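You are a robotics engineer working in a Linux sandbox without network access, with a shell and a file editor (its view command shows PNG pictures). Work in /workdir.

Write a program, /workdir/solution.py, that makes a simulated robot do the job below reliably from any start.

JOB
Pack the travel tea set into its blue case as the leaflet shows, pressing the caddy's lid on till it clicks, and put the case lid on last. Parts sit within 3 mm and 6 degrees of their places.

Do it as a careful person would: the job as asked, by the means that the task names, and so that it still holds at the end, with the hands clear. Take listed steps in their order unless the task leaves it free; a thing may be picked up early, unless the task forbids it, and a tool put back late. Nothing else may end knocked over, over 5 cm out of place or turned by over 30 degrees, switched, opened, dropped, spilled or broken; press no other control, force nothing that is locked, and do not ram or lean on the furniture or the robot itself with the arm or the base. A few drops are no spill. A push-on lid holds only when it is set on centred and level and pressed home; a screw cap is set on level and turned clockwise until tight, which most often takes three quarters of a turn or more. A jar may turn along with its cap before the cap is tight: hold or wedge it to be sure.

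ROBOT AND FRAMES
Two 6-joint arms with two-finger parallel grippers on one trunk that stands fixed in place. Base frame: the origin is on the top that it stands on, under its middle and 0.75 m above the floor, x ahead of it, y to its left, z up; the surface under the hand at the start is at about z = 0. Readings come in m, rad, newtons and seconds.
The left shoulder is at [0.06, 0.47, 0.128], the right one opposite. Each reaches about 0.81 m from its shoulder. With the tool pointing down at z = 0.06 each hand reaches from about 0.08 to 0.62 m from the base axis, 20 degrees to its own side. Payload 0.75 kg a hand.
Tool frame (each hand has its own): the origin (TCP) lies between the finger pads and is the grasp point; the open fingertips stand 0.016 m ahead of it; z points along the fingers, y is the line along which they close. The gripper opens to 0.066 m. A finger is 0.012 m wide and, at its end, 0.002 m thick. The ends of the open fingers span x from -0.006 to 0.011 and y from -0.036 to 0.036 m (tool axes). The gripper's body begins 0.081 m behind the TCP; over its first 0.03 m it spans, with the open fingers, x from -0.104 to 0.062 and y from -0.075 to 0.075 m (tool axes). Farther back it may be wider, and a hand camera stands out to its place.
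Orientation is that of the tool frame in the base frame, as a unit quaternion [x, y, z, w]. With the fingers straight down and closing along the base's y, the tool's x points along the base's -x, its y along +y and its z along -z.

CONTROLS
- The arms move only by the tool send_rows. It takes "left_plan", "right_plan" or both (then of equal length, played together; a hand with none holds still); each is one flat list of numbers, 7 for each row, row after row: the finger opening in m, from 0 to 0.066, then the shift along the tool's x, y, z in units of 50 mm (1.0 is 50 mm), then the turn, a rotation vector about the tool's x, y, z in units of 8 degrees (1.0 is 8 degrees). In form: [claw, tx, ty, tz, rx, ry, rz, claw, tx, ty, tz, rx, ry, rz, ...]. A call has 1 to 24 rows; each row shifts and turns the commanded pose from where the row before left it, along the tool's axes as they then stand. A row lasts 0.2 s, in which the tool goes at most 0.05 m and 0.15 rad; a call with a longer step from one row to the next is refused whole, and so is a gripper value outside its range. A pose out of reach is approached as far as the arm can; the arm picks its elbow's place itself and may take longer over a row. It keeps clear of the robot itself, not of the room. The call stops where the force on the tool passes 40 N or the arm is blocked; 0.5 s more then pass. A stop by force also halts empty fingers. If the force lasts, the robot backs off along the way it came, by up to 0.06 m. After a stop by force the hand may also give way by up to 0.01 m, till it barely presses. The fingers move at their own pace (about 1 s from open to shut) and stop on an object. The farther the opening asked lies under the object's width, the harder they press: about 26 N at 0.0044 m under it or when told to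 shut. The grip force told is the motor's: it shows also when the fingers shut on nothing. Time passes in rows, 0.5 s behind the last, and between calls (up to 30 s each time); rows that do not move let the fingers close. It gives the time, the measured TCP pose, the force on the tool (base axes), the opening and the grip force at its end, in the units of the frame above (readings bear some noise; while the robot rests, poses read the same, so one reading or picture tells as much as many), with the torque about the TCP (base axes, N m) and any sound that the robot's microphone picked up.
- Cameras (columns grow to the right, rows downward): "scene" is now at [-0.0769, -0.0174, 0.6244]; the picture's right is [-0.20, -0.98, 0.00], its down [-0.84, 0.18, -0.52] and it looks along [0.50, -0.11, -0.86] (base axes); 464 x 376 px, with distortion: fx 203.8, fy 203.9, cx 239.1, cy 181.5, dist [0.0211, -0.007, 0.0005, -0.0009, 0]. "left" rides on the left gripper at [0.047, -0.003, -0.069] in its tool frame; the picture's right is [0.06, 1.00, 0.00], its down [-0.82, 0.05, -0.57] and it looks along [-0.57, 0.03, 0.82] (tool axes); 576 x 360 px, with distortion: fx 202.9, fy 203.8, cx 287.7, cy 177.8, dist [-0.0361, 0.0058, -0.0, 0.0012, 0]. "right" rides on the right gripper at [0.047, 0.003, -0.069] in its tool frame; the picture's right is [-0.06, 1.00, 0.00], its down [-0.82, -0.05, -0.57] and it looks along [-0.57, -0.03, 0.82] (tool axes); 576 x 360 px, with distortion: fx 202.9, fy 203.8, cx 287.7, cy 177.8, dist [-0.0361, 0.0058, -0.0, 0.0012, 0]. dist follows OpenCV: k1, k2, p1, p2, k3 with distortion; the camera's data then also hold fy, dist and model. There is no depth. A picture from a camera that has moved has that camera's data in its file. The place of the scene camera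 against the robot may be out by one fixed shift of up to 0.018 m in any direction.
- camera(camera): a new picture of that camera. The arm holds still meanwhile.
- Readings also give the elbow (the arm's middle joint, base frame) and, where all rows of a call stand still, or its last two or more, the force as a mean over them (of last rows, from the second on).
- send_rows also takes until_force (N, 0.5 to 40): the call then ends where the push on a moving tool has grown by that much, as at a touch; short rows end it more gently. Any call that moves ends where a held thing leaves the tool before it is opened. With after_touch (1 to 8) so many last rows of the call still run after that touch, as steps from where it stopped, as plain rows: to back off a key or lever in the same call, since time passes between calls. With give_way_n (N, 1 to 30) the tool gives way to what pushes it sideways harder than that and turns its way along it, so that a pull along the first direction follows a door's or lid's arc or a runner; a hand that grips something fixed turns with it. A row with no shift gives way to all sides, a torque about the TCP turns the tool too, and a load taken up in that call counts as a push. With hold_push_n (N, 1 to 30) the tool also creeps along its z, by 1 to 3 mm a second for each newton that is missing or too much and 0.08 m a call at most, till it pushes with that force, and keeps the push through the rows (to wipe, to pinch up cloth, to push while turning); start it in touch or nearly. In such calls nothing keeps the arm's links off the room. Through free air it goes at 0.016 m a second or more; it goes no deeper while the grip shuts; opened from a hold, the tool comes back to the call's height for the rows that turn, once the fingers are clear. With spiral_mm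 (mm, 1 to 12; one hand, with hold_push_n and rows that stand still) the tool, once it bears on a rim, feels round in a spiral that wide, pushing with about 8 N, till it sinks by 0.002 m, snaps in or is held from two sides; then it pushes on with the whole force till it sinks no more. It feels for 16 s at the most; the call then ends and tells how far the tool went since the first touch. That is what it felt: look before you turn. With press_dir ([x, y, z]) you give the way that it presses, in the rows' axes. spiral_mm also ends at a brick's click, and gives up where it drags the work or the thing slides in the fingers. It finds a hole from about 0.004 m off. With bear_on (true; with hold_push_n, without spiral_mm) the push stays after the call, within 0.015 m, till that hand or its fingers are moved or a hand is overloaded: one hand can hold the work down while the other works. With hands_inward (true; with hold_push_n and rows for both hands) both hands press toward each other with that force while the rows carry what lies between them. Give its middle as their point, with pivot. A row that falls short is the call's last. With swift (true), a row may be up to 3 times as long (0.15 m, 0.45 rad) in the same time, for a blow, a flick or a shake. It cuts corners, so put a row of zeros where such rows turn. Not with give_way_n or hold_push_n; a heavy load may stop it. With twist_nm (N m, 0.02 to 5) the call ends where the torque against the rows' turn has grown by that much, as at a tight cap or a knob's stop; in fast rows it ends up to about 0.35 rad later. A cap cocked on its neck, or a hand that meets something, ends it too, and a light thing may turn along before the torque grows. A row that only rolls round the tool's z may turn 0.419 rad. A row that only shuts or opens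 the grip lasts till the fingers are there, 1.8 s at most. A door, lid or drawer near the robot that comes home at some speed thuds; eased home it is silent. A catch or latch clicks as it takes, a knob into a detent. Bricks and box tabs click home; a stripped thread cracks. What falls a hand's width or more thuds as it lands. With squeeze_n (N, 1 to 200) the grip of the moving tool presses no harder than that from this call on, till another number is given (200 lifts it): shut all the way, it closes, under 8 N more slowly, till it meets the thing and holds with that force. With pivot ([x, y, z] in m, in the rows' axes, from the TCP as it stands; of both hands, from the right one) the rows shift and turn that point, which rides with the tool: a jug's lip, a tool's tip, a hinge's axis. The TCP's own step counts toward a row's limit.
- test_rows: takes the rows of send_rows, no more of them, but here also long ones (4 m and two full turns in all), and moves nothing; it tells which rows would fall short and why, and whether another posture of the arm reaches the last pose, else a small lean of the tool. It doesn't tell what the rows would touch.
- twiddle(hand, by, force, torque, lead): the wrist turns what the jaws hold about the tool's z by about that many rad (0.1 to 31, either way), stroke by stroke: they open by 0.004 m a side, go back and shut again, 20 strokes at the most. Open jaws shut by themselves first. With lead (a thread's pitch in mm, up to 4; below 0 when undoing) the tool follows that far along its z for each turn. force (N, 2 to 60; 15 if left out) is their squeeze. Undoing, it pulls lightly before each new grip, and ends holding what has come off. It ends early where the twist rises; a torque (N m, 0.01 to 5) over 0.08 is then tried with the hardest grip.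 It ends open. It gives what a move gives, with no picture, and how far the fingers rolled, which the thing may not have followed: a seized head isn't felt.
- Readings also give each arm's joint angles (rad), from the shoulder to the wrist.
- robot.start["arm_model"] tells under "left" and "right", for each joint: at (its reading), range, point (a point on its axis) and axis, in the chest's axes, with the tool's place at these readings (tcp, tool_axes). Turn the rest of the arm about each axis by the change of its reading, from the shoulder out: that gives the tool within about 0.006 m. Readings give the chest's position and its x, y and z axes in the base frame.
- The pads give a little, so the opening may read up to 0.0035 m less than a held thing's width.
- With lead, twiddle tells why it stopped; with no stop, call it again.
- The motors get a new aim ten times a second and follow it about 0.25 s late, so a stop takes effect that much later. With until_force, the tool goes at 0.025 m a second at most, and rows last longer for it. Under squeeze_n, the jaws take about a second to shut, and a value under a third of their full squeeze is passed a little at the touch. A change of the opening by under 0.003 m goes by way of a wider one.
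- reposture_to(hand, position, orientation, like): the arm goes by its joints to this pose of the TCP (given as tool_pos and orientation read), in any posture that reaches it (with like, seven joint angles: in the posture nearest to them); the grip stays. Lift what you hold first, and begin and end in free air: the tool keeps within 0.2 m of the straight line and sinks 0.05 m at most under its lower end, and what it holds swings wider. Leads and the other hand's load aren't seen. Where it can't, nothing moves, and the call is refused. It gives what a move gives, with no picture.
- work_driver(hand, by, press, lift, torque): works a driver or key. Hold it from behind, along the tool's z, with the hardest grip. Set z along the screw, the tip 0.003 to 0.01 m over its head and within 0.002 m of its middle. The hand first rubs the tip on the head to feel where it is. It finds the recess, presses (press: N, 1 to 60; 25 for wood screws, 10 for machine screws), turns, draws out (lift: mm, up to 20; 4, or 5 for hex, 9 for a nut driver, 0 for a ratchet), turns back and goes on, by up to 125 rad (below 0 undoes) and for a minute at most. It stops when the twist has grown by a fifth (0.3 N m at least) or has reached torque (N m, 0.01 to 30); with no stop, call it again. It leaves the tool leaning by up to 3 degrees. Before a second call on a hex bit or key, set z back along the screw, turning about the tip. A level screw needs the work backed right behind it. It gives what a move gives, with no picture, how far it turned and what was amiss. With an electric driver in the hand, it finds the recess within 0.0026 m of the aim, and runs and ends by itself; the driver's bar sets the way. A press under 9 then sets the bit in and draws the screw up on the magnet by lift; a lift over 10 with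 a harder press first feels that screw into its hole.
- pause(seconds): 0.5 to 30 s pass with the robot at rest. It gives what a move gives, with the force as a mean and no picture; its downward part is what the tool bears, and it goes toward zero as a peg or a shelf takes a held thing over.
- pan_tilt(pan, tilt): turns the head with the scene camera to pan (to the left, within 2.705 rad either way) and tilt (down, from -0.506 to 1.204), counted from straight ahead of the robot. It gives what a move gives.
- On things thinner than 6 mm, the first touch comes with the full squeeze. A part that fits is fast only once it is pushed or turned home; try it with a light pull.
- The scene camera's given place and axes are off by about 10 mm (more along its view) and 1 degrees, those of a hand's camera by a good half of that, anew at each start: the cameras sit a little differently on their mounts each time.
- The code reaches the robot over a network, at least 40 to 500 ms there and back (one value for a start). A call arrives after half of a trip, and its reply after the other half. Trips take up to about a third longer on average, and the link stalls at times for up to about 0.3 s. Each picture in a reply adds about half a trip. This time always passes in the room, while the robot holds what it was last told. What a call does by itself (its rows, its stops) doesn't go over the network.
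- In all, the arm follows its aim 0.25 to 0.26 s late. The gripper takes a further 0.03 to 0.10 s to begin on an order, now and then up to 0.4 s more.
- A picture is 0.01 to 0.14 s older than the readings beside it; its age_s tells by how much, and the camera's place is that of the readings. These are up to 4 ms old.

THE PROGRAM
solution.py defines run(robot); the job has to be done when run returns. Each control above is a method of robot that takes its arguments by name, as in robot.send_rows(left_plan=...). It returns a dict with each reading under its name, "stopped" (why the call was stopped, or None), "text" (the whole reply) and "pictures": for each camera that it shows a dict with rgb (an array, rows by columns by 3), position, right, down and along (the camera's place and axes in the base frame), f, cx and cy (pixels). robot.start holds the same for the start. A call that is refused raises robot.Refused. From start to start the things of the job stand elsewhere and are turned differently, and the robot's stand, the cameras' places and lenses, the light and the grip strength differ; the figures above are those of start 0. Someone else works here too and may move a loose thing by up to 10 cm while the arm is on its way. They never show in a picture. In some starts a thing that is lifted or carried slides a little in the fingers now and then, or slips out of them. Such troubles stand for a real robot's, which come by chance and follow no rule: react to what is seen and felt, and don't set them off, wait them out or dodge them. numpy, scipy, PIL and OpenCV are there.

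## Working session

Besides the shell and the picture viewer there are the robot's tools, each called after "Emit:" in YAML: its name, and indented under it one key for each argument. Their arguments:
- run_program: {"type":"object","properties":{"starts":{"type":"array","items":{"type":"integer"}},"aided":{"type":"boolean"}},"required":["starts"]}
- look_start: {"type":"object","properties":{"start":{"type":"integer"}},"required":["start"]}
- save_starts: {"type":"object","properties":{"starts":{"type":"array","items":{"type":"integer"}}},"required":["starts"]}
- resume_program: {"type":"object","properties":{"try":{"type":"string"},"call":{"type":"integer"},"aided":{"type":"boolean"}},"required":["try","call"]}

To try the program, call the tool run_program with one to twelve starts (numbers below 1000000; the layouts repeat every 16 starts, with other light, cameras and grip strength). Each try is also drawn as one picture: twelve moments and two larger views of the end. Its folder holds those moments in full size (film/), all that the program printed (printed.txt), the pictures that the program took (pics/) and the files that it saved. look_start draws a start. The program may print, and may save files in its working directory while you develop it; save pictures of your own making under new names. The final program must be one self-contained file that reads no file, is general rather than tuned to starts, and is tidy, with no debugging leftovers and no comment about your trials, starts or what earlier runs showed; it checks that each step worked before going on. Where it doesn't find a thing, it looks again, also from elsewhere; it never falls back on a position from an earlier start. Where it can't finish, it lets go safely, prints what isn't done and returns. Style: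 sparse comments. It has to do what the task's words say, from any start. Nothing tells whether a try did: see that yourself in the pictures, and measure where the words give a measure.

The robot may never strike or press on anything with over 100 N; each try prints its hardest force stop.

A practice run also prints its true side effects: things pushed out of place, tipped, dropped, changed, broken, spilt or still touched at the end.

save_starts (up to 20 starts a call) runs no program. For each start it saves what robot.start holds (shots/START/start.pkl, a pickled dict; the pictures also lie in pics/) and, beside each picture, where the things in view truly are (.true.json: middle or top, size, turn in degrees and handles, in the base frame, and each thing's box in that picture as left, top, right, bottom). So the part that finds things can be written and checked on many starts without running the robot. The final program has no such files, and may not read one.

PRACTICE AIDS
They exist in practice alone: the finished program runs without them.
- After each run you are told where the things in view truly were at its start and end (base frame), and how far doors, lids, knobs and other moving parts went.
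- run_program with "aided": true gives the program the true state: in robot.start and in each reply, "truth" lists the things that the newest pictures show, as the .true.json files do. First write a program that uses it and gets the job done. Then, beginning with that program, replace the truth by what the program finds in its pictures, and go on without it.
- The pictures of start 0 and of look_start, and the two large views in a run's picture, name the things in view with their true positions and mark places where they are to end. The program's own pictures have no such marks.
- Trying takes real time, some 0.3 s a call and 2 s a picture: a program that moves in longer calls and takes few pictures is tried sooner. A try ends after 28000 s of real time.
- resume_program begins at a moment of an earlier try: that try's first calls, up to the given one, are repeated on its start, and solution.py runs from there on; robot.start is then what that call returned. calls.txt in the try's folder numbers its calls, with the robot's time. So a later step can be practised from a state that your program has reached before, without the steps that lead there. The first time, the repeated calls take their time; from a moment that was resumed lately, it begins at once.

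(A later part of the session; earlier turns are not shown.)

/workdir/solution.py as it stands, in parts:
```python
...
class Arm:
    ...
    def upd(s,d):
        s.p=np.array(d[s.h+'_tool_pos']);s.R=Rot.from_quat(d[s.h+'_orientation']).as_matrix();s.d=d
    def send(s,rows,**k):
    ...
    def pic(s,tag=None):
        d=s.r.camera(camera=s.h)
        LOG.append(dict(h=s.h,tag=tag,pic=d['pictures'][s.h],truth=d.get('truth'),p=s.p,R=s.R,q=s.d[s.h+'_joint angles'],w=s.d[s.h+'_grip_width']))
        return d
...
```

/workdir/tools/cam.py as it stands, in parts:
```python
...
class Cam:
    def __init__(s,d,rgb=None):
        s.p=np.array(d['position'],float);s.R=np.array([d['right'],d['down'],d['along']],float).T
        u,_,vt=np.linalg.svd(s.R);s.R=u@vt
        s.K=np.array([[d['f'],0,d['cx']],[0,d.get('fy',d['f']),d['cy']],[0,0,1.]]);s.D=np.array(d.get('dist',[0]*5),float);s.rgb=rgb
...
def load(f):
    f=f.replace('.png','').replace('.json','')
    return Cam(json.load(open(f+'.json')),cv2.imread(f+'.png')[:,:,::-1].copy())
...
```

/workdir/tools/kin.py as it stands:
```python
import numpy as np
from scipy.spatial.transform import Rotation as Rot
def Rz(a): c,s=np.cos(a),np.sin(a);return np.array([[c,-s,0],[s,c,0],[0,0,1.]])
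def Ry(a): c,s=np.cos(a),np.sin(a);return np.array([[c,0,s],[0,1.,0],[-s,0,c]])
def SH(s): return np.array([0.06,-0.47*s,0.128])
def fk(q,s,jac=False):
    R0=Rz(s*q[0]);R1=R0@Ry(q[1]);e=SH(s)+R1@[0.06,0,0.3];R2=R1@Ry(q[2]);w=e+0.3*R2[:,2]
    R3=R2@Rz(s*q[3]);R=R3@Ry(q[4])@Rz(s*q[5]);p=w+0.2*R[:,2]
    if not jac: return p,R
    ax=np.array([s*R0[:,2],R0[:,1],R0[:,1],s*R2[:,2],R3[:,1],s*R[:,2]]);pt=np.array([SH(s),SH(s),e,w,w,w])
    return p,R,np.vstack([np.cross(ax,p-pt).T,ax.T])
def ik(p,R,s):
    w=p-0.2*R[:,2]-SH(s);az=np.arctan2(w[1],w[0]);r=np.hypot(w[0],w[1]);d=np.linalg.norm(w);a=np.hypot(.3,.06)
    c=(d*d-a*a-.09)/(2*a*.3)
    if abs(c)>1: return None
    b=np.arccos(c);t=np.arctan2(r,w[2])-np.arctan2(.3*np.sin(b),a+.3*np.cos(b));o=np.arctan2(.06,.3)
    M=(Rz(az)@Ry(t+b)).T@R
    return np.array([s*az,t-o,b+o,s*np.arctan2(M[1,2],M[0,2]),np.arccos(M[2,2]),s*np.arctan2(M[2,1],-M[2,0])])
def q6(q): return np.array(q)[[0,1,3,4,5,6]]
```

View /workdir/v/a.png

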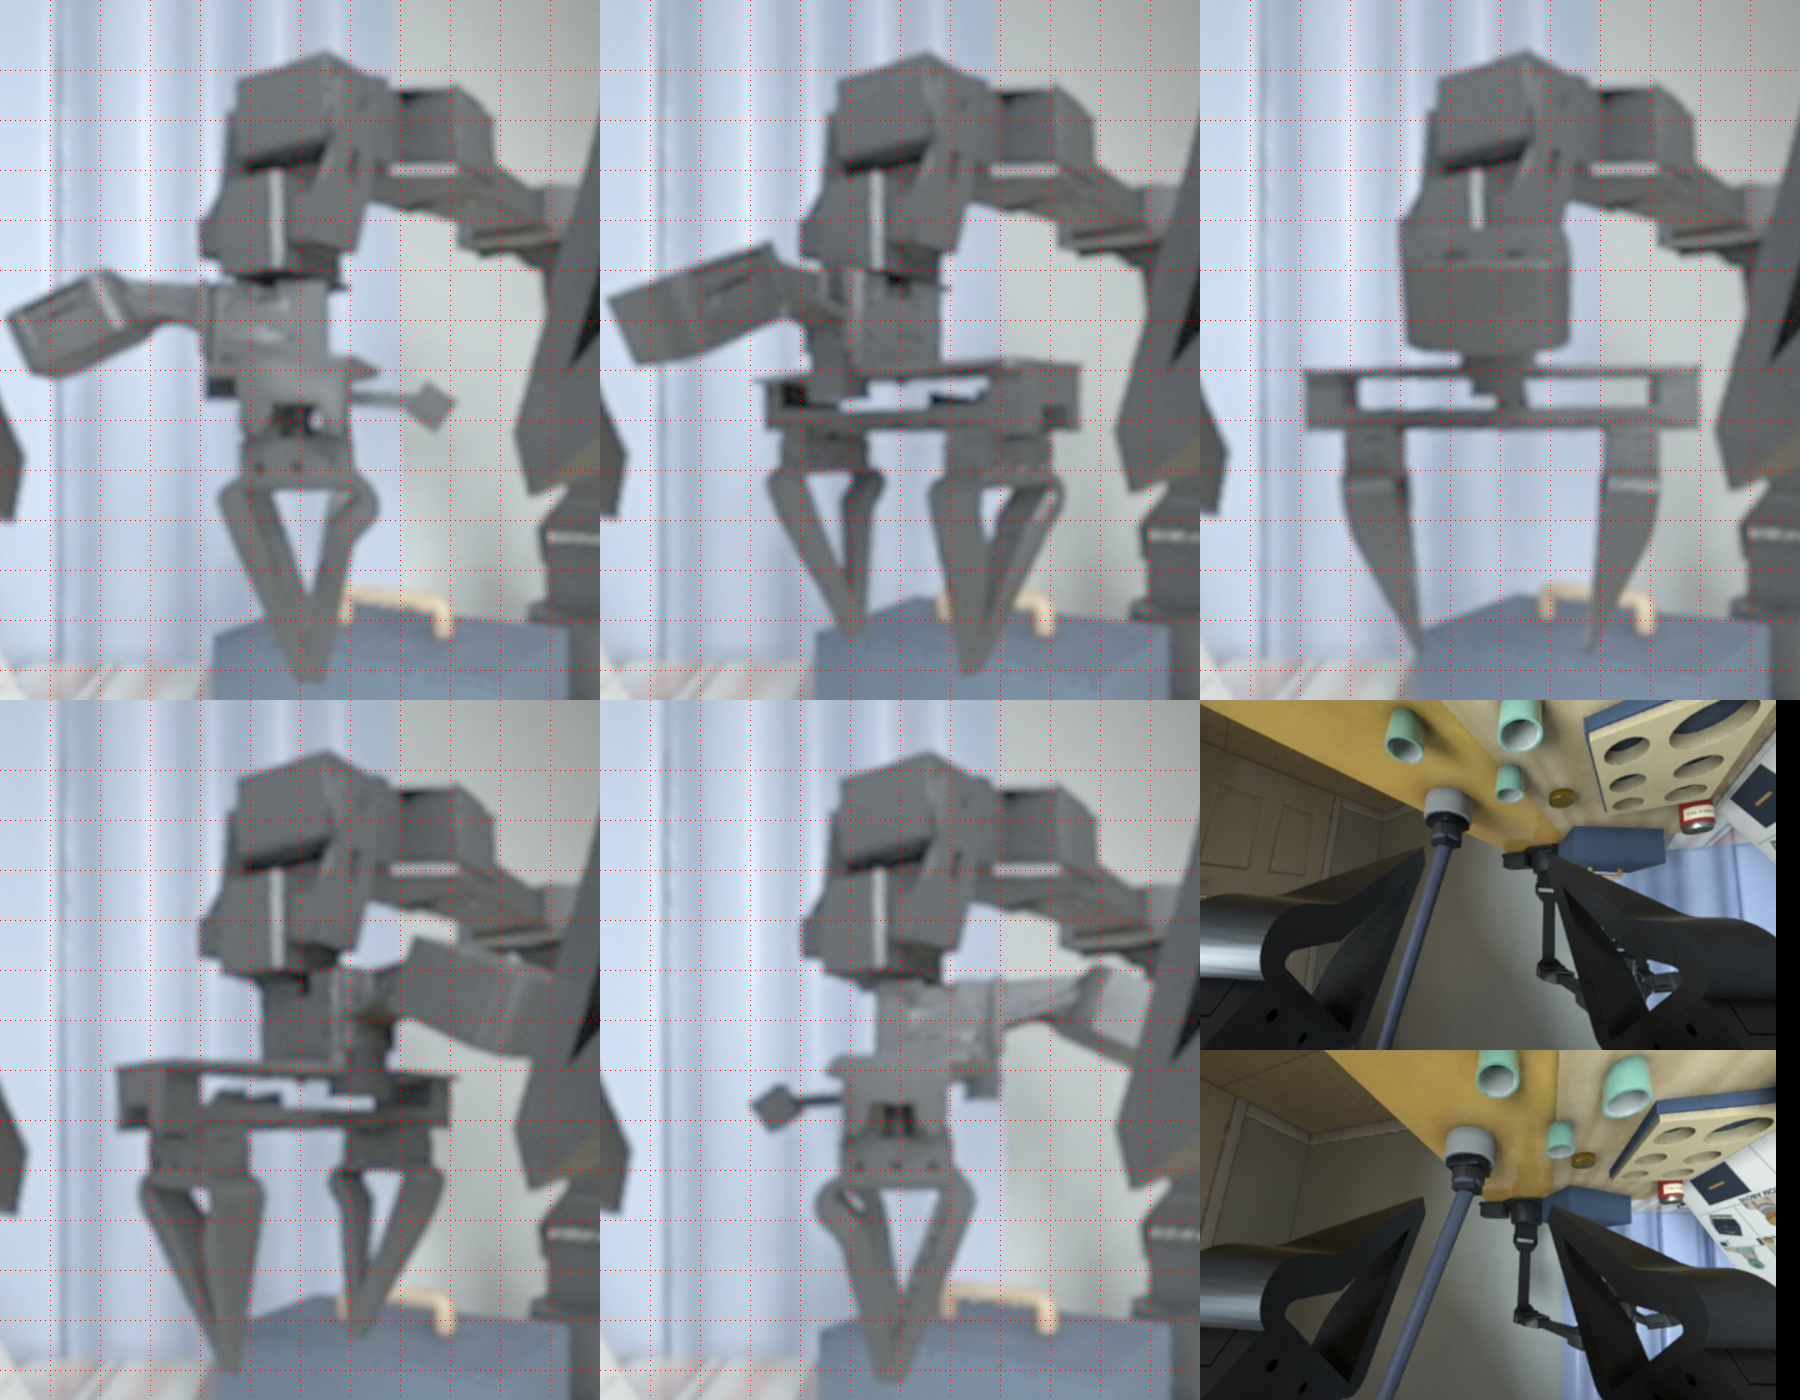

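```bash
cd /workdir
python3 - <<'E'
import sys,pickle;sys.path.insert(0,'tools')
from kin import *
D=pickle.load(open('runs/005_start0/mot.pkl','rb'))
for h,s in(('left',-1),('right',1)):
    E=[d for d in D if d['h']==h]
    e=np.array([d['p']-fk(d['q'],s)[0] for d in E]);print(e.mean(0)*1000,e.std(0)*1000)
    e=np.array([Rot.from_matrix(d['R']@fk(d['q'],s)[1].T).as_rotvec() for d in E]);print(e.mean(0)*1000,e.std(0)*1000)
for k in range(0,16,3):
  d=pickle.load(open(f'shots/{k}/start.pkl','rb'))
  for h,s in(('left',-1),):
    R=Rot.from_quat(d[h+'_orientation']).as_matrix();p=d['pictures'][h];print((R.T@(p['position']-d[h+'_tool_pos'])).round(4),(R.T@p['along']).round(3),p['dist'],p['cx'])
E
mkdir -p src; cat > src/10_geom.py <<'E'
"""Packs the travel tea set: teapot, strainer, teapot lid, four cups, caddy, caddy lid, case lid.

Each arm is calibrated against the case with its own camera. Parts are located by fitting their
known shapes to picture edges, measured again in the fingers, and checked once they are set down.
"""
import cv2
import numpy as np
from scipy.optimize import least_squares
from scipy.spatial.transform import Rotation

MM = 0.001
DEG = np.pi / 180
UP = np.array([0.0, 0.0, 1.0])
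DOWN = np.diag([-1.0, 1.0, -1.0])
norm = np.linalg.norm


class Trouble(Exception):
    """A step did not work; it may be tried again."""


def rot(vector):
    return cv2.Rodrigues(np.asarray(vector, float))[0]


def rotvec(matrix):
    return Rotation.from_matrix(matrix).as_rotvec()


def rot_y(a):
    c, s = np.cos(a), np.sin(a)
    return np.array([[c, 0, s], [0, 1, 0], [-s, 0, c]])


def rot_z(a):
    c, s = np.cos(a), np.sin(a)
    return np.array([[c, -s, 0], [s, c, 0], [0, 0, 1]])


def wrap(a, period=2 * np.pi):
    return (a + period / 2) % period - period / 2


def unit(v):
    return v / np.maximum(norm(v, axis=-1, keepdims=True), 1e-12)


def lean(axis):
    """Rotation vector that takes the vertical to this axis."""
    return unit(np.array([-axis[1], axis[0], 0.0])) * np.arccos(np.clip(axis[2], -1, 1))


class Pose:
    def __init__(self, p=(0, 0, 0), R=np.eye(3)):
        self.p, self.R = np.array(p, float), np.array(R, float)

    def __matmul__(self, other):
        return Pose(self.p + self.R @ other.p, self.R @ other.R)

    def __call__(self, points):
        return np.asarray(points) @ self.R.T + self.p

    def inv(self):
        return Pose(-self.R.T @ self.p, self.R.T)

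    def shifted(self, by):
        return Pose(self.p + by, self.R)

    def raised(self, dz):
        return self.shifted(dz * UP)

    def nudged(self, x):
        return Pose(self.p + x[:3], rot(x[3:6]) @ self.R)

    def minus(self, other):
        return np.r_[self.p - other.p, rotvec(self.R @ other.R.T)]

    @property
    def axis(self):
        return self.R[:, 2]

    @property
    def tilt(self):
        return np.arccos(np.clip(self.R[2, 2], -1, 1))

    @property
    def yaw(self):
        level = rot(-lean(self.axis)) @ self.R
        return np.arctan2(level[1, 0], level[0, 0])


def upright(x, y, z, yaw=0.0):
    return Pose((x, y, z), rot_z(yaw))


def tool_pose(p, yaw, pitch=0.0, roll=0.0):
    """Fingers down, the camera looking toward yaw; pitch swings the fingers that way."""
    return Pose(p, rot_z(yaw) @ rot([roll, 0, 0]) @ rot_y(-pitch) @ DOWN)


class View:
    """One picture with the place of its camera."""

    def __init__(self, picture, pose, hidden):
        self.rgb = np.asarray(picture["rgb"])
        self.f = np.array([picture["f"], picture.get("fy", picture["f"])])
        self.centre = np.array([picture["cx"], picture["cy"]])
        self.dist = np.array(picture.get("dist", np.zeros(5)), float)
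        self.size = np.array(self.rgb.shape[1::-1])
        self.pose = pose
        self.hidden = hidden(self)
        self.maps = {}

    def project(self, points):
        v = (points - self.pose.p) @ self.pose.R
        z = np.maximum(v[..., 2], 1e-3)
        x, y = v[..., 0] / z, v[..., 1] / z
        r2 = np.minimum(x * x + y * y, 4.0)
        k1, k2, p1, p2, k3 = self.dist
        scale = 1 + r2 * (k1 + r2 * (k2 + r2 * k3))
        u = x * scale + 2 * p1 * x * y + p2 * (r2 + 2 * x * x)
        w = y * scale + p1 * (r2 + 2 * y * y) + 2 * p2 * x * y
        return np.stack([u, w], -1) * self.f + self.centre

    def shows(self, uv):
        inside = np.all((uv > 2) & (uv < self.size - 3), axis=-1)
        x, y = np.moveaxis(np.clip(uv, 0, self.size - 1).astype(int), -1, 0)
        return inside & ~self.hidden[y, x]


def sample(image, uv):
    flat = np.clip(uv, -1e4, 1e4).astype(np.float32).reshape(-1, uv.shape[-2], 2)
    out = np.concatenate([cv2.remap(image, flat[i:i + 30000], None, cv2.INTER_LINEAR, borderMode=cv2.BORDER_REPLICATE)
                          for i in range(0, len(flat), 30000)])
    return out.reshape(uv.shape[:-1] + image.shape[2:])
E
cat > src/20_arm.py <<'E'


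# ---------------------------------------------------------------- arms

FULL_OPEN = 0.066
TIP = 0.016
UPPER_ARM, FOREARM, HAND = np.array([0.06, 0.0, 0.3]), 0.3, 0.1996
REACH = 0.598
STICTION = np.array([3.2, 9.0, 6.0, 2.0, 1.0, 5.0]) * 1e-3
# joint offsets, camera shift and turn on the hand, shift and turn of the arm's foot
CALIBRATION_SPREAD = np.repeat([0.015, 0.04, 0.007, 0.012, 0.004, 0.01], 3)
# finger outline: height over the TCP, half width, thickness
FINGER = np.array([[-16, 6, 2], [-6, 9, 7], [5, 13, 12], [25, 20, 21], [50, 28, 27], [78, 22, 27]]) * MM


class Arm:
    def __init__(self, robot, name):
        self.robot, self.name = robot, name
        self.side = 1 if name == "right" else -1
        model = robot.start["arm_model"][name]
        self.shoulder = np.array(model["point"][1]) + robot.start["chest position"]
        self.limits = np.delete(model["range"], 2, axis=0)
        self.calibration = np.zeros(18)
        self.slack = np.zeros(6)
        self.take_in(robot.start)
        self.opening = FULL_OPEN if self.width > FULL_OPEN - 2 * MM else self.width
        self.mount = self.forward(self.q).inv() @ self.given_pose(robot.start["pictures"][name])

    def forward(self, q):
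        upper = rot_z(self.side * q[0]) @ rot_y(q[1])
        fore = upper @ rot_y(q[2])
        R = fore @ rot_z(self.side * q[3]) @ rot_y(q[4]) @ rot_z(self.side * q[5])
        return Pose(self.shoulder + upper @ UPPER_ARM + FOREARM * fore[:, 2] + HAND * R[:, 2], R)

    def inverse(self, pose):
        w = pose.p - HAND * pose.axis - self.shoulder
        upper, crank = norm(UPPER_ARM), np.arctan2(UPPER_ARM[0], UPPER_ARM[2])
        bend = np.arccos(np.clip((w @ w - upper ** 2 - FOREARM ** 2) / (2 * upper * FOREARM), -1, 1))
        azimuth = np.arctan2(w[1], w[0])
        rise = np.arctan2(np.hypot(*w[:2]), w[2]) - np.arctan2(FOREARM * np.sin(bend), upper + FOREARM * np.cos(bend))
        M = (rot_z(azimuth) @ rot_y(rise + bend)).T @ pose.R
        return np.array([self.side * azimuth, rise - crank, bend + crank, self.side * np.arctan2(M[1, 2], M[0, 2]),
                         np.arccos(np.clip(M[2, 2], -1, 1)), self.side * np.arctan2(M[2, 1], -M[2, 0])])

    def foot(self, c):
        R = rot(c[15:18])
        return Pose(self.shoulder - R @ self.shoulder + c[12:15], R)

    def true_tool(self, q, c=None):
        c = self.calibration if c is None else c
        return self.foot(c) @ self.forward(q + c[:6])

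    def true_mount(self, c=None):
        return self.mount.nudged((self.calibration if c is None else c)[6:12])

    def joints_for(self, pose):
        return self.inverse(self.foot(self.calibration).inv() @ pose) - self.calibration[:6]

    def stretch(self, pose):
        return norm(pose.p - HAND * pose.axis - self.shoulder)

    def reaches(self, pose, spare=0.0):
        if not 0.2 < self.stretch(pose) < REACH - spare:
            return False
        q = self.joints_for(pose)
        within = np.all((q > self.limits[:, 0] + 0.08 + 10 * spare) & (q < self.limits[:, 1] - 0.08 - 10 * spare))
        return bool(within and q[4] > 0.35 and abs(q[3]) < 1.5)

    @property
    def pose(self):
        return self.true_tool(self.q)

    def take_in(self, reply):
        self.reply = reply
        joints = np.delete(reply[self.name + "_joint angles"], 2)
        self.q = self.inverse(Pose(reply[self.name + "_tool_pos"], self.forward(joints).R))
        self.width = reply[self.name + "_grip_width"]
        self.force = np.array(reply.get(self.name + "_mean force", reply[self.name + "_force"]))
        self.grip_force = reply[self.name + "_grip_force"]

    @staticmethod
    def given_pose(picture):
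        u, _, vt = np.linalg.svd(np.array([picture["right"], picture["down"], picture["along"]], float).T)
        return Pose(picture["position"], u @ vt)

    def look(self):
        picture = self.robot.camera(camera=self.name)["pictures"][self.name]
        return self.view_of(picture)

    def view_of(self, picture):
        q = self.inverse(self.given_pose(picture) @ self.mount.inv())
        tool = self.true_tool(q)
        view = View(picture, tool @ self.true_mount(), lambda v: self.finger_mask(v, tool))
        view.arm, view.q, view.tool = self, q, tool
        DBG.view(view, picture) #dbg
        return view

    def finger_mask(self, view, tool):
        mask = np.zeros(view.rgb.shape[:2], np.uint8)
        for side in (-1, 1):
            rings = [[(x, side * (self.width / 2 + y), -h) for x in (-w, w + 2 * MM) for y in (0, t)] for h, w, t in FINGER[:5]]
            uv = view.project(tool(np.array(rings)))
            for a, b in zip(uv[:-1], uv[1:]):
                cv2.fillConvexPoly(mask, cv2.convexHull(np.clip(np.r_[a, b], -3000, 3000).astype(np.int32)), 1)
        return cv2.dilate(mask, np.ones((9, 9), np.uint8)) > 0

    def send(self, rows, **options):
        try:
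            reply = self.robot.send_rows(**{self.name + "_plan": [float(v) for row in rows for v in row]}, **options)
        except self.robot.Refused as refusal:
            raise Trouble(f"the {self.name} arm refused a move: {refusal}")
        self.take_in(reply)
        DBG.sent(self, rows, options) #dbg
        return reply

    def hold_still(self, rows, **options):
        return self.send([[self.opening, 0, 0, 0, 0, 0, 0]] * rows, **options)

    def set_opening(self, opening, **options):
        self.opening = float(np.clip(opening, 0, FULL_OPEN))
        return self.hold_still(2, **options)

    def line(self, start, end, step):
        """Poses on a straight line; the wrist rolls the way that its limits allow."""
        def split(pose):
            tilt = lean(-pose.axis)
            level = rot(-tilt) @ pose.R @ DOWN
            w = pose.p - HAND * pose.axis - self.shoulder
            azimuth = np.arctan2(w[1], w[0])
            return np.r_[pose.p, tilt, azimuth + wrap(np.arctan2(level[1, 0], level[0, 0]) - azimuth)]
        a, b = split(start), split(end)
        count = int(max(norm(b[:3] - a[:3]) / step, norm(b[3:] - a[3:]) / 0.12)) + 1
        return [Pose(s[:3], rot(s[3:6]) @ rot_z(s[6]) @ DOWN) for s in np.linspace(a, b, count + 1)[1:]]

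    def move(self, *targets, step=0.035, **options):
        """Follows straight lines, leading each joint by its stiction. Tells whether the move ran to its end."""
        path = [self.pose]
        for target in targets:
            if not self.reaches(target, -4 * MM):
                raise Trouble(f"the {self.name} arm can't reach {target.p.round(3)}")
            path += self.line(path[-1], target, step)
        joints = [self.joints_for(pose) for pose in path[1:]]
        for first in range(0, len(joints), 20):
            if not self.follow(joints[first:first + 20], options):
                return False
        return True

    def follow(self, joints, options):
        rows, slack, anchor, last = [], self.slack, self.q, self.forward(self.q)
        for q in joints:
            moved = np.abs(q - anchor) > 0.5e-3
            slack, anchor = np.where(moved, np.sign(q - anchor) * STICTION, slack), np.where(moved, q, anchor)
            aim = self.forward(q + slack - self.slack)
            step = last.inv() @ aim
            parts = int(max(norm(step.p) / 0.049, norm(rotvec(step.R)) / 0.148)) + 1
            rows += [[self.opening, *(step.p / 0.05 / parts), *(rotvec(step.R) / (8 * DEG) / parts)]] * parts
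            last = aim
        for first in range(0, len(rows), 24):
            reply = self.send(rows[first:first + 24], **options)
            if reply["stopped"] or "short by" in reply["text"]:
                self.slack = np.zeros(6)
                return False
        self.slack = np.clip(slack + joints[-1] - self.q, -STICTION, STICTION)
        return True

    def settle(self, target, tolerance=1.0 * MM, tries=4):
        for _ in range(tries):
            error = self.pose.minus(target)
            if norm(error[:2]) < tolerance and abs(error[2]) < 2 * tolerance and norm(error[3:]) < 0.7 * DEG:
                return True
            if not self.move(target):
                return False
        return False
E
cat > tools/dbg0.py <<'E'


import pickle, time
np.set_printoptions(suppress=True, linewidth=200, precision=4)
class _Dbg:
    def __init__(s): s.log = []; s.tag = ''; s.truth = None; s.calls = []; s.on = True
    def view(s, v, pic):
        if not s.on: return
        v.n = len(s.log)
        s.log.append(dict(h=v.arm.name, tag=s.tag, pic=pic, cal=v.arm.calibration.copy(), width=v.arm.width, truth=s.truth, t=v.arm.reply['t']))
    def sent(s, arm, rows, opt):
        s.calls.append(dict(h=arm.name, n=len(rows), opt=opt, q=arm.q, p=arm.pose.p, F=arm.force, w=arm.width, t=arm.reply['t'], tag=s.tag))
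        if arm.reply.get('truth'): s.truth = arm.reply['truth']
    def save(s, robot):
        st = {k: v for k, v in robot.start.items()}
        pickle.dump(dict(log=s.log, start=st, calls=s.calls), open('log.pkl', 'wb'))
DBG = _Dbg()
E
cat > tools/build.py <<'E'
import sys,glob
# build.py final | dev [extra.py] | lib
mode=sys.argv[1]
s=''.join(open(f).read() for f in sorted(glob.glob('/workdir/src/*.py')))
if mode=='final':
    s=''.join(l for l in s.splitlines(True) if '#dbg' not in l)
else:
    s+=open('/workdir/tools/dbg0.py').read()
    for f in sys.argv[2:]: s+='\n\n'+open(f).read()
open('/workdir/tools/lib.py' if mode=='lib' else '/workdir/solution.py','w').write(s)
E
python3 tools/build.py lib; cat > tools/cover.py <<'E'
import sys;sys.path.insert(0,'tools')
from lib import *
class Rb: pass
rb=Rb();rb.start=pickle.load(open('shots/0/start.pkl','rb'))
A={h:Arm(rb,h) for h in('left','right')}
SURVEY={'left':[(0.36,0.33,0.27,0,-15),(0.17,0.27,0.27,-10,-15),(0.13,0.08,0.27,-80,-15),(0.31,0.12,0.26,-45,-15)],
 'right':[(0.17,-0.08,0.27,10,-15),(0.33,-0.07,0.25,50,-15),(0.35,-0.23,0.29,80,-15),(0.28,-0.36,0.3,0,-15)]}
g=np.stack(np.meshgrid(np.arange(0.5,0,-.01),np.arange(.42,-.5,-.01),indexing='ij'),-1);P=np.concatenate([g,np.full(g.shape[:2]+(1,),0.03)],-1)
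cnt=np.zeros(g.shape[:2],int)
for h,a in A.items():
    for x,y,z,yaw,pit in SURVEY[h]:
        T=tool_pose((x,y,z),yaw*DEG,pit*DEG);v=View(rb.start['pictures'][h],T@a.mount,lambda v:a.finger_mask(v,T))
        ok=np.ones(g.shape[:2],bool)
        for d in ((.03,0,0),(-.03,0,0),(0,.03,0),(0,-.03,0)): ok&=v.shows(v.project(P+d))
        r=unit(P-v.pose.p);ok&=-r[...,2]>np.cos(42*DEG);cnt+=ok
        print(h,a.reaches(T),round(a.stretch(T),3),a.joints_for(T).round(2))
for i in range(0,len(cnt),2): print('%.2f'%g[i,0,0],''.join(str(c) if c else '.' for c in cnt[i]))
ims=[]
for h,a in A.items():
    v=a.view_of(rb.start['pictures'][h]);im=v.rgb[:,:,::-1].copy();im[v.hidden,2]=150;ims.append(im)
cv2.imwrite('v/a.png',np.hstack(ims))
E
python3 tools/cover.py
```

```text
[-0.10978305  0.33579658  0.45512802] [0.31678887 0.23434277 0.38656042]
[ 0.10882446 -0.4671001   0.87815005] [1.22764872 1.08725589 1.19102538]
[-0.18258953 -0.36125766  0.43493445] [0.29522878 0.24177676 0.40844083]
[-0.16727921 -0.54785456 -0.72491301] [1.30150733 1.04206441 1.12043792]
[ 0.0471 -0.0028 -0.0683] [-0.573  0.036  0.819] [-0.0361  0.0058 -0.      0.0012  0.    ] 287.7
[ 0.0471 -0.0029 -0.0679] [-0.576  0.034  0.817] [-0.0361  0.0058 -0.      0.0012  0.    ] 287.7
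[ 0.0471 -0.0029 -0.0682] [-0.574  0.035  0.818] [-0.0361  0.0058 -0.      0.0012  0.    ] 287.7
[ 0.047  -0.0028 -0.0681] [-0.575  0.034  0.817] [-0.0361  0.0058 -0.      0.0012  0.    ] 287.7
[ 0.0468 -0.0029 -0.0681] [-0.574  0.036  0.818] [-0.0361  0.0058 -0.      0.0012  0.    ] 287.7
[ 0.0464 -0.0029 -0.0671] [-0.574  0.035  0.818] [-0.0361  0.0058 -0.      0.0012  0.    ] 287.7
left True 0.505 [0.38 0.07 1.37 0.1  1.95 0.41]
left True 0.426 [ 0.91 -0.31  1.78  0.18  1.86  0.78]
left True 0.559 [ 1.39  0.34  0.99 -0.    2.07 -0.  ]
left False 0.581 [0.93 0.49 0.78 0.04 2.13 0.17]
right True 0.545 [1.19 0.26 1.1  0.23 1.91 1.08]
right False 0.62 [0.97 0.84 0.2  0.03 2.36 0.12]
right True 0.548 [ 0.77  0.23  1.08 -0.17  2.04 -0.69]
right True 0.468 [ 0.38 -0.2   1.57  0.11  2.01  0.42]
0.50 111111111112211111...............122222222333221111............11112232222222222222111111111
0.48 111111111222222111.............11222222223333322211111........111111333322222222221111111111
0.46 .1111112222222221............11122222222333333322221111111..1111122233333322222222111111111.
0.44 .11112222222222211..........11122222222333333333322211111112222222222333333222222111111111..
0.42 ..11222233333333222111.....111222222222333334444444332222222222222222333333322222111111111..
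0.40 .1122233333333332222221112333332222222444444444444444423333322222222223333222222111111111...
0.38 1112222333333333333333322333444222233344444444444444433333322222222222332222222211111111....
0.36 111112233333333344433333333444322333444444444444433333333332222222222212222222211111111.....
0.34 111111113333333344444444444443322222244444444333333333333322222222221112222222211111111.....
0.32 1111111122333333344444444444333222222233443333333333333333222222221111122222221111111111....
0.30 1111111122223333344444444443333222222223223333343333333333222222111122222222221111111111111.
0.28 1111111112222223334444444433333222222211222232233344444432222321111222222222211111111111111.
0.26 1111111112222222234444444333333222221....111222444444444422212222222222222222111111111111111
0.24 1111111112222211111333332222222222111.....23333444444444441111112222222222221111111111111111
0.22 ........1111111111112232222222222211111.2223333444444444332111112222222222232211111111111111
0.20 .....111111111111111222122222222222222333323333444444433333221122222333333322221111111111111
0.18 11111111111111111111122111222222222233333334433344443333333322333333333333322221111111111111
0.16 11111111111111111111122222112222223333334444444333333333333322333333333333322221111111111111
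0.14 1111111111111111111111222222221444433444444444443322222222221222222222222211111.......111111
0.12 1111111111111111111111333333333335555555555544433332222222222222222222222211111.............
0.10 1111111111111111111111233333333333355555555543333222222222222222222222222111111.............
0.08 1111111111111111111111133333333333333455555333322222222222232222222222222111111.............
0.06 ...111111111111111111113333333333333332333321111111111111133222211111111....................
0.04 .....................111333333333333322222111....................1111111....................
0.02 ........................12222111111111111...................................................
```

View /workdir/v/a.png

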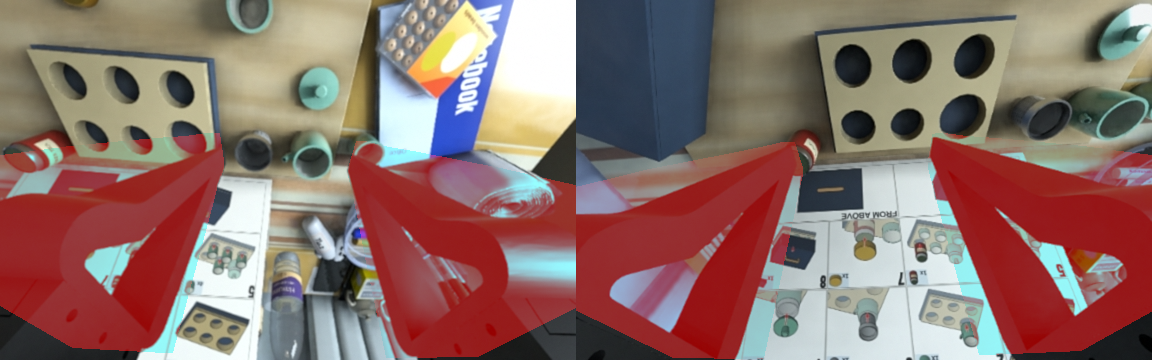

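```bash
cd /workdir; python3 - <<'E'
import sys;sys.path.insert(0,'tools')
from lib import *
class Rb: pass
rb=Rb();rb.start=pickle.load(open('shots/0/start.pkl','rb'))
A={h:Arm(rb,h) for h in('left','right')}
L=pickle.load(open('runs/005_start0/log.pkl','rb'))
for h,a in A.items():
    o=[];o2=[]
    for d in L:
        if d['h']!=h: continue
        T=Pose(d['p'],a.forward(np.delete(d['q'],2)).R);m=T.inv()@a.given_pose(d['pic']);o.append(m.minus(a.mount)*1000)
        m=Pose(d['p'],d['R']).inv()@a.given_pose(d['pic']);o2.append(m.minus(a.mount)*1000)
    print(np.mean(o,0),np.std(o,0));print(np.mean(o2,0),np.std(o2,0),a.mount.p); print(np.array(o)[:6])
L=pickle.load(open('runs/006_start0/log.pkl','rb'))
for d in L[:8]:
    a=A[d['h']];T=Pose(d['p'],a.forward(np.delete(d['q'],2)).R);m=T.inv()@a.given_pose(d['pic']);print(d['w'],m.minus(a.mount)*1000)
for k in range(6):
    rb.start=pickle.load(open(f'shots/{k}/start.pkl','rb'));print([Arm(rb,h).mount.minus(A[h].mount).round(4)*1000 for h in A])
E
```

```text
[-0.0817 -0.1692  0.0749 -0.0915  0.3207  0.0426] [0.3084 0.2628 0.3376 1.4568 1.2414 1.6013]
[-0.1259 -0.1514  0.0436 -0.1955  0.9901  0.5699] [0.2889 0.2881 0.3289 1.3371 1.4923 1.8262] [ 0.0472 -0.0028 -0.0682]
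[[ 0.192  -0.65    0.5145 -2.2648 -2.2928 -3.453 ]
 [ 0.0204 -0.28   -0.2322  0.9786  1.076   1.2754]
 [ 0.1461  0.0543 -0.0167 -0.2127 -0.0257  0.9747]
 [-0.1456  0.0141 -0.0685 -1.7152  0.4578  1.09  ]
 [ 0.0429  0.1241 -0.0093 -0.8439 -1.5303 -1.7641]
 [-0.3745  0.3146 -0.1443 -1.6226  0.9874 -1.9661]]
[-0.1438 -0.1356  0.0915 -0.5769  0.6689  0.5914] [0.239  0.2621 0.2487 1.2863 1.0143 2.7845]
[-0.1981 -0.164   0.0524 -0.3481  1.5116 -0.3375] [0.2243 0.2324 0.2625 1.0922 1.3365 2.3954] [ 0.0472  0.0029 -0.0677]
[[-0.3751 -0.1293  0.3131 -1.2417 -1.1514 -0.3715]
 [-0.1661  0.3313  0.0949 -0.2898  1.3593  8.7184]
 [-0.4589 -0.0727  0.2261 -0.4754  0.4447 -0.517 ]
 [-0.2189 -0.1111  0.1538 -0.0302  0.9148  3.0325]
 [ 0.252   0.3871  0.4336 -0.937  -0.0414  2.9266]
 [-0.3253 -0.7225 -0.0148  0.1286  1.5486 -0.6729]]
0.0659 [-0.2306 -0.1396 -0.0433 -2.5746  0.8393 -0.6486]
0.0499 [-0.2512 -0.3262  0.1062 -1.2469 -0.0275 -1.1348]
0.0349 [ 0.1823 -0.0243 -0.0769 -2.0007 -1.5975 -0.7054]
0.0199 [-0.0391 -0.2556  0.1101 -1.6838 -0.3543 -0.6693]
0.0 [-0.0044 -0.1869 -0.2064 -0.6913 -0.2949 -1.0083]
0.0653 [-0.1783 -0.0055  0.8514 -0.8122 -1.0762 -1.2361]
0.0653 [ 0.6116 -0.4511  0.6234 -2.565  -2.1579 -1.1737]
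0.0653 [ 0.4047 -0.0667  0.686   1.4875 -3.7121  2.924 ]
[array([0., 0., 0., 0., 0., 0.]), array([0., 0., 0., 0., 0., 0.])]
[array([-0.1,  0.5,  0.2,  2.2, -1.1,  2.4]), array([ 0.1,  0.2,  0.5,  0.9, -0. ,  0.8])]
[array([-0.4, -0.2, -0.3,  1.7,  0.4, -0.7]), array([-0.4,  0. ,  0.1,  0.1, -0.4,  1.1])]
[array([ 0. , -0.2,  0.4,  0. , -3.6,  1.6]), array([-0.1,  0.4,  0.5, -0.4, -1.6,  0.6])]
[array([-0.1, -0.2,  0.3,  2.7,  0.6,  2. ]), array([-0.2, -0.2,  0. , -0.6,  1.1,  0.3])]
[array([-0.5, -0.2,  0.2,  1.3, -1.2, -0.3]), array([-0.3, -0.1,  0.4,  1.7, -1.1,  1.7])]
```

```bash
cd /workdir; cat > tools/surv.py <<'E'
SURVEY={'left':[(0.36,0.33,0.27,0,-15),(0.31,0.14,0.25,-45,-10),(0.17,0.27,0.27,-10,-15),(0.13,0.08,0.27,-80,-15)],
 'right':[(0.17,-0.08,0.27,10,-15),(0.32,-0.09,0.24,50,-5),(0.35,-0.23,0.29,80,-15),(0.28,-0.36,0.3,0,-15)]}
def viewpoint(arm,points,yaw,pitch,roll,z,probe):
    best=None;c=points.mean(0)
    for dx in np.arange(-.12,.121,.02):
        for dy in np.arange(-.12,.121,.02):
            T=tool_pose((c[0]+dx,c[1]+dy,z),yaw,pitch,roll)
            if not arm.reaches(T,0.008) or T.p[0]>0.40: continue
            probe.pose=T@arm.true_mount();s=probe.shows(probe.project(points)).mean()-0.5*np.hypot(dx,dy)
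            if best is None or s>best[0]: best=(s,T)
    return best
def run(robot):
    A={h:Arm(robot,h) for h in('left','right')}
    case=np.array([t for t in robot.start['truth'] if t['name']=='tea set case'][0]['centre'])
    pts=np.array([case+[x,y,0.014] for x in(-.06,-.02,.02,.06) for y in(-.09,-.045,0,.045,.09)])
    park={'left':tool_pose((0.25,0.33,0.27),-0.5),'right':tool_pose((0.25,-0.33,0.27),0.5)}
    A['right'].move(park['right'])
    for h,a in A.items():
        for x,y,z,yaw,pit in SURVEY[h][::1 if h=='left' else -1]:
            T=tool_pose((x,y,z),yaw*DEG,pit*DEG);ok=a.move(T);DBG.tag='high';v=a.look()
            if not ok: print('short',h,x,y,[l for l in a.reply['text'].split('\n') if 'short' in l])
        for yaw,pitch,roll in ((55,5,0),(130,0,-15),(-20,10,15)):
            b=viewpoint(a,pts,yaw*DEG*a.side,pitch*DEG,roll*DEG*a.side,0.16,v)
            a.move(b[1]);DBG.tag='low';a.look()
        o=[]
        for k in range(2):
            T=tool_pose(a.pose.p*[1,1,0]+[0.005,-0.01*a.side,0.15-0.005*k],(55+10*k)*DEG*a.side)
            if not a.reaches(T): T=T.shifted([-0.02,-0.04*a.side,0])
            for i in range(4):
                a.move(T.raised(0.003*(3-i)));o.append((a.pose.minus(T.raised(0.003*(3-i)))[:3]*1000).round(1).tolist())
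        print(h,o)
        a.move(a.pose.raised(0.06),park[h])
    DBG.save(robot)
E
python3 tools/build.py dev tools/surv.py
```

```text
(no output)
```

Emit:
run_program:
  starts: [17,34,51,70]
  aided: true

```text
start 17: the program ran to its end; ended at 81 s after 49 calls; force stops 0; side effects: none; picture: runs/008_start17/film.png
truly, at the start (base frame, m): green tea cup middle [0.189, 0.195, 0.029], turned 176.0 degrees; green tea cup middle [0.374, 0.282, 0.02], turned -14.0 degrees; green tea cup middle [0.139, 0.119, 0.025], turned -170.0 degrees; green tea cup middle [0.166, 0.028, 0.029], turned -165.0 degrees; green travel teapot middle [0.385, 0.198, 0.037], turned -90.0 degrees; steel tea strainer middle [0.385, 0.125, 0.033], turned -90.0 degrees; green teapot lid middle [0.306, 0.119, 0.023], turned 10.0 degrees; red tea caddy middle [0.224, -0.143, 0.04], turned 120.0 degrees; blue case lid middle [0.285, -0.322, 0.069], turned 67.0 degrees; gold caddy lid middle [0.129, -0.105, 0.008], turned -40.0 degrees; tea set case middle [0.35, -0.04, 0.023], turned -90.0 degrees; tea set work board middle [0.3, -0.07, 0.005], turned -90.0 degrees; wooden bead middle [0.243, 0.28, 0.021], turned 10.0 degrees; wooden bead middle [0.251, 0.293, 0.021], turned 135.0 degrees; wooden bead middle [0.229, 0.287, 0.021], turned -14.0 degrees; wooden bead middle [0.257, 0.307, 0.021], turned -100.0 degrees
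truly, at the end (base frame, m): green tea cup middle [0.189, 0.195, 0.029], turned 176.0 degrees; green tea cup middle [0.374, 0.282, 0.02], turned -14.0 degrees; green tea cup middle [0.139, 0.119, 0.025], turned -170.0 degrees; green tea cup middle [0.166, 0.028, 0.029], turned -165.0 degrees; green travel teapot middle [0.385, 0.198, 0.037], turned -90.0 degrees; steel tea strainer middle [0.385, 0.125, 0.033], turned -90.0 degrees; green teapot lid middle [0.306, 0.119, 0.023], turned 10.0 degrees; red tea caddy middle [0.224, -0.143, 0.04], turned 120.0 degrees; blue case lid middle [0.285, -0.322, 0.069], turned 67.0 degrees; gold caddy lid middle [0.129, -0.105, 0.008], turned -40.0 degrees; case lid middle [0.234, 0.331, 0.029], turned to -0.0 degrees (shut 0.0, open 170.0); bead case middle [0.234, 0.331, 0.021], turned -117.0 degrees; wooden bead middle [0.195, 0.321, 0.021], turned 35.0 degrees; wooden bead middle [0.229, 0.287, 0.021], turned -14.0 degrees; wooden bead middle [0.2, 0.301, 0.021], turned -65.0 degrees; wooden bead middle [0.243, 0.28, 0.021], turned 10.0 degrees
truly, parts that move: upper notebook cover turns from 0 (shut) to 178 (open) degrees: -0 at the start, -0 to -0 on the way, -0 at the end; case lid turns from 0 (shut) to 170 (open) degrees: -0 at the start, -0 to -0 on the way, -0 at the end; lower notebook cover turns from 0 (shut) to 178 (open) degrees: -0 at the start, -0 to -0 on the way, -0 at the end
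left [[-2.4, 0.5, 3.4], [0.5, -0.8, -0.4], [0.6, -0.6, 0.6], [0.8, 0.2, -6.0], [-1.2, 0.3, -3.4], [-0.1, 1.5, -3.3], [0.5, 0.5, -0.8], [0.3, 1.8, -2.3]]
right [[-3.3, -0.6, -0.2], [-0.0, -0.4, 0.4], [2.7, 0.3, 2.1], [0.8, -0.6, -1.2], [-2.2, 1.4, -5.3], [-0.5, -1.5, -0.9], [1.3, -0.8, -2.4], [-0.2, -1.7, 0.5]]

start 34: the program ran to its end; ended at 68 s after 49 calls; force stops 0; side effects: none; picture: runs/008_start34/film.png
truly, at the start (base frame, m): green tea cup middle [0.164, 0.033, 0.029], turned 93.0 degrees; green tea cup middle [0.145, -0.218, 0.026], turned -97.0 degrees; green tea cup middle [0.165, -0.127, 0.029], turned -168.0 degrees; green tea cup middle [0.3, 0.125, 0.029], turned -90.0 degrees; green travel teapot middle [0.385, 0.216, 0.037], turned -176.0 degrees; steel tea strainer middle [0.385, 0.125, 0.033], turned -90.0 degrees; green teapot lid middle [0.216, 0.175, 0.023], turned 135.0 degrees; red tea caddy middle [0.227, 0.062, 0.04], turned 105.0 degrees; blue case lid middle [0.3, -0.28, 0.069], turned 0.0 degrees; gold caddy lid middle [0.105, 0.153, 0.008], turned 119.0 degrees; tea set case middle [0.35, -0.04, 0.023], turned -90.0 degrees; tea set work board middle [0.3, -0.07, 0.005], turned -90.0 degrees; tea set leaflet middle [0.552, -0.06, 0.133], turned -90.0 degrees; wooden bead middle [0.243, 0.28, 0.021], turned 10.0 degrees; wooden bead middle [0.251, 0.293, 0.021], turned 135.0 degrees; wooden bead middle [0.229, 0.287, 0.021], turned -14.0 degrees
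truly, at the end (base frame, m): green tea cup middle [0.164, 0.033, 0.029], turned 93.0 degrees; green tea cup middle [0.145, -0.218, 0.026], turned -97.0 degrees; green tea cup middle [0.165, -0.127, 0.029], turned -168.0 degrees; green tea cup middle [0.3, 0.125, 0.029], turned -90.0 degrees; green travel teapot middle [0.385, 0.216, 0.037], turned -176.0 degrees; steel tea strainer middle [0.385, 0.125, 0.033], turned -90.0 degrees; green teapot lid middle [0.216, 0.175, 0.023], turned 135.0 degrees; red tea caddy middle [0.227, 0.062, 0.04], turned 105.0 degrees; blue case lid middle [0.3, -0.28, 0.069], turned 0.0 degrees; gold caddy lid middle [0.105, 0.153, 0.008], turned 119.0 degrees; case lid middle [0.234, 0.331, 0.029], turned to -0.0 degrees (shut 0.0, open 170.0); bead case middle [0.234, 0.331, 0.021], turned -117.0 degrees; upper notebook cover middle [0.287, 0.363, 0.014], turned to -0.0 degrees (shut 0.0, open 178.0); notebook middle [0.287, 0.363, 0.01], turned -72.0 degrees; lower notebook cover middle [0.286, 0.361, 0.007], turned to -0.0 degrees (shut 0.0, open 178.0); notebook middle [0.286, 0.361, 0.003], turned -73.0 degrees
truly, parts that move: upper notebook cover turns from 0 (shut) to 178 (open) degrees: -0 at the start, -0 to -0 on the way, -0 at the end; case lid turns from 0 (shut) to 170 (open) degrees: -0 at the start, -0 to -0 on the way, -0 at the end; lower notebook cover turns from 0 (shut) to 178 (open) degrees: -0 at the start, -0 to -0 on the way, -0 at the end
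left [[-2.2, 1.1, 2.4], [-1.1, 0.6, -1.4], [1.0, -0.1, -4.0], [-0.1, 0.0, -1.3], [0.8, -0.1, 0.8], [0.1, 0.7, 0.5], [-1.0, 0.6, 0.6], [0.4, 0.9, -0.0]]
right [[-3.0, -1.4, -0.9], [0.1, 0.1, -0.0], [2.7, 2.1, 0.1], [0.4, 0.6, -1.5], [-0.9, 0.7, 0.3], [-0.5, -1.0, 0.9], [0.2, -1.0, 0.4], [0.1, -1.5, 1.1]]

start 51: the program ran to its end; ended at 68 s after 49 calls; force stops 0; side effects: none; picture: runs/008_start51/film.png
truly, at the start (base frame, m): green tea cup middle [0.259, 0.193, 0.029], turned 104.0 degrees; green tea cup middle [0.204, 0.101, 0.029], turned -104.0 degrees; green tea cup middle [0.14, -0.031, 0.025], turned -14.0 degrees; green tea cup middle [0.345, 0.335, 0.02], turned -63.0 degrees; green travel teapot middle [0.422, 0.208, 0.037], turned -14.0 degrees; steel tea strainer middle [0.385, 0.125, 0.033], turned -90.0 degrees; green teapot lid middle [0.137, 0.213, 0.018], turned -52.0 degrees; red tea caddy middle [0.312, 0.125, 0.04], turned -2.0 degrees; blue case lid middle [0.212, -0.301, 0.069], turned -16.0 degrees; gold caddy lid middle [0.22, 0.031, 0.017], turned -70.0 degrees; tea set case middle [0.35, -0.04, 0.023], turned -90.0 degrees; tea set work board middle [0.3, -0.07, 0.005], turned -90.0 degrees; tea set leaflet middle [0.552, -0.06, 0.133], turned -90.0 degrees; wooden bead middle [0.238, 0.324, 0.021], turned 16.0 degrees; wooden bead middle [0.245, 0.338, 0.021], turned 141.0 degrees; wooden bead middle [0.223, 0.33, 0.021], turned -7.0 degrees
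truly, at the end (base frame, m): green tea cup middle [0.259, 0.193, 0.029], turned 104.0 degrees; green tea cup middle [0.204, 0.101, 0.029], turned -104.0 degrees; green tea cup middle [0.14, -0.031, 0.025], turned -14.0 degrees; green tea cup middle [0.345, 0.335, 0.02], turned -63.0 degrees; green travel teapot middle [0.422, 0.208, 0.037], turned -14.0 degrees; steel tea strainer middle [0.385, 0.125, 0.033], turned -90.0 degrees; green teapot lid middle [0.137, 0.213, 0.018], turned -52.0 degrees; red tea caddy middle [0.312, 0.125, 0.04], turned -2.0 degrees; blue case lid middle [0.212, -0.301, 0.069], turned -16.0 degrees; gold caddy lid middle [0.22, 0.031, 0.017], turned -70.0 degrees; case lid middle [0.224, 0.374, 0.029], turned to -0.0 degrees (shut 0.0, open 170.0); wooden bead middle [0.249, 0.352, 0.021], turned -94.0 degrees; wooden bead middle [0.219, 0.363, 0.021], turned -144.0 degrees; wooden bead middle [0.2, 0.354, 0.021], turned 66.0 degrees; wooden bead middle [0.204, 0.369, 0.021], turned -169.0 degrees; bead case middle [0.224, 0.374, 0.021], turned -111.0 degrees
truly, parts that move: case lid turns from 0 (shut) to 170 (open) degrees: -0 at the start, -0 to -0 on the way, -0 at the end
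left [[-1.1, -2.0, 4.2], [0.0, 0.2, 0.2], [1.0, -0.0, -3.1], [0.9, 0.2, -0.8], [-0.4, 0.2, -2.1], [-0.7, 0.6, -1.9], [-0.4, 0.1, 0.8], [-0.0, 0.2, -1.1]]
right [[-4.9, -1.0, -1.2], [-0.2, 0.2, -0.6], [1.2, 1.0, 2.7], [1.5, 0.1, -1.5], [-0.7, -0.8, -4.8], [-0.2, -0.7, 0.5], [0.5, 0.2, 1.6], [0.8, -0.4, 1.9]]

start 70: the program ran to its end; ended at 76 s after 49 calls; force stops 0; side effects: none; picture: runs/008_start70/film.png
truly, at the start (base frame, m): green tea cup middle [0.223, -0.003, 0.029], turned 151.0 degrees; green tea cup middle [0.17, 0.075, 0.029], turned 130.0 degrees; green tea cup middle [0.065, -0.079, 0.02], turned 175.0 degrees; green tea cup middle [0.267, 0.076, 0.029], turned -20.0 degrees; green travel teapot middle [0.385, 0.148, 0.037], turned -90.0 degrees; steel tea strainer middle [0.307, 0.163, 0.033], turned -142.0 degrees; green teapot lid middle [0.056, 0.146, 0.014], turned 70.0 degrees; red tea caddy middle [0.132, -0.053, 0.035], turned -159.0 degrees; blue case lid middle [0.314, -0.414, 0.069], turned 60.0 degrees; gold caddy lid middle [0.235, -0.186, 0.017], turned 2.0 degrees; tea set case middle [0.35, -0.09, 0.023], turned -90.0 degrees; tea set work board middle [0.3, -0.12, 0.005], turned -90.0 degrees; wooden bead middle [0.243, 0.23, 0.021], turned 10.0 degrees; wooden bead middle [0.251, 0.243, 0.021], turned 135.0 degrees; tea set leaflet middle [0.552, -0.11, 0.133], turned -90.0 degrees; wooden bead middle [0.229, 0.237, 0.021], turned -14.0 degrees
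truly, at the end (base frame, m): green tea cup middle [0.223, -0.003, 0.029], turned 151.0 degrees; green tea cup middle [0.17, 0.075, 0.029], turned 130.0 degrees; green tea cup middle [0.065, -0.079, 0.02], turned 175.0 degrees; green tea cup middle [0.267, 0.076, 0.029], turned -20.0 degrees; green travel teapot middle [0.385, 0.148, 0.037], turned -90.0 degrees; steel tea strainer middle [0.307, 0.163, 0.033], turned -142.0 degrees; green teapot lid middle [0.056, 0.146, 0.014], turned 70.0 degrees; red tea caddy middle [0.132, -0.053, 0.035], turned -159.0 degrees; blue case lid middle [0.314, -0.414, 0.069], turned 60.0 degrees; gold caddy lid middle [0.235, -0.186, 0.017], turned 2.0 degrees; case lid middle [0.234, 0.281, 0.029], turned to -0.0 degrees (shut 0.0, open 170.0); bead case middle [0.234, 0.281, 0.021], turned -117.0 degrees; upper notebook cover middle [0.287, 0.313, 0.014], turned to -0.0 degrees (shut 0.0, open 178.0); notebook middle [0.287, 0.313, 0.01], turned -72.0 degrees; wooden bead middle [0.2, 0.251, 0.021], turned -65.0 degrees; wooden bead middle [0.186, 0.258, 0.021], turned -90.0 degrees
truly, parts that move: upper notebook cover turns from 0 (shut) to 178 (open) degrees: -0 at the start, -0 to -0 on the way, -0 at the end; case lid turns from 0 (shut) to 170 (open) degrees: -0 at the start, -0 to -0 on the way, -0 at the end; lower notebook cover turns from 0 (shut) to 178 (open) degrees: -0 at the start, -0 to -0 on the way, -0 at the end
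left [[-3.4, -0.6, 5.7], [-1.0, -0.2, 3.0], [0.2, 0.5, -2.0], [-0.0, 0.7, -3.3], [1.4, 0.2, -3.7], [1.1, 1.2, -2.1], [0.9, 1.3, -1.2], [-0.1, 0.8, 0.6]]
right [[-1.8, -1.1, 0.1], [-1.2, -0.1, 0.7], [1.5, 1.3, 1.2], [0.7, -0.7, -0.6], [-0.2, 0.3, -3.5], [-0.5, -1.3, -0.8], [-1.1, -1.1, 2.2], [-0.2, -1.1, -0.7]]
```

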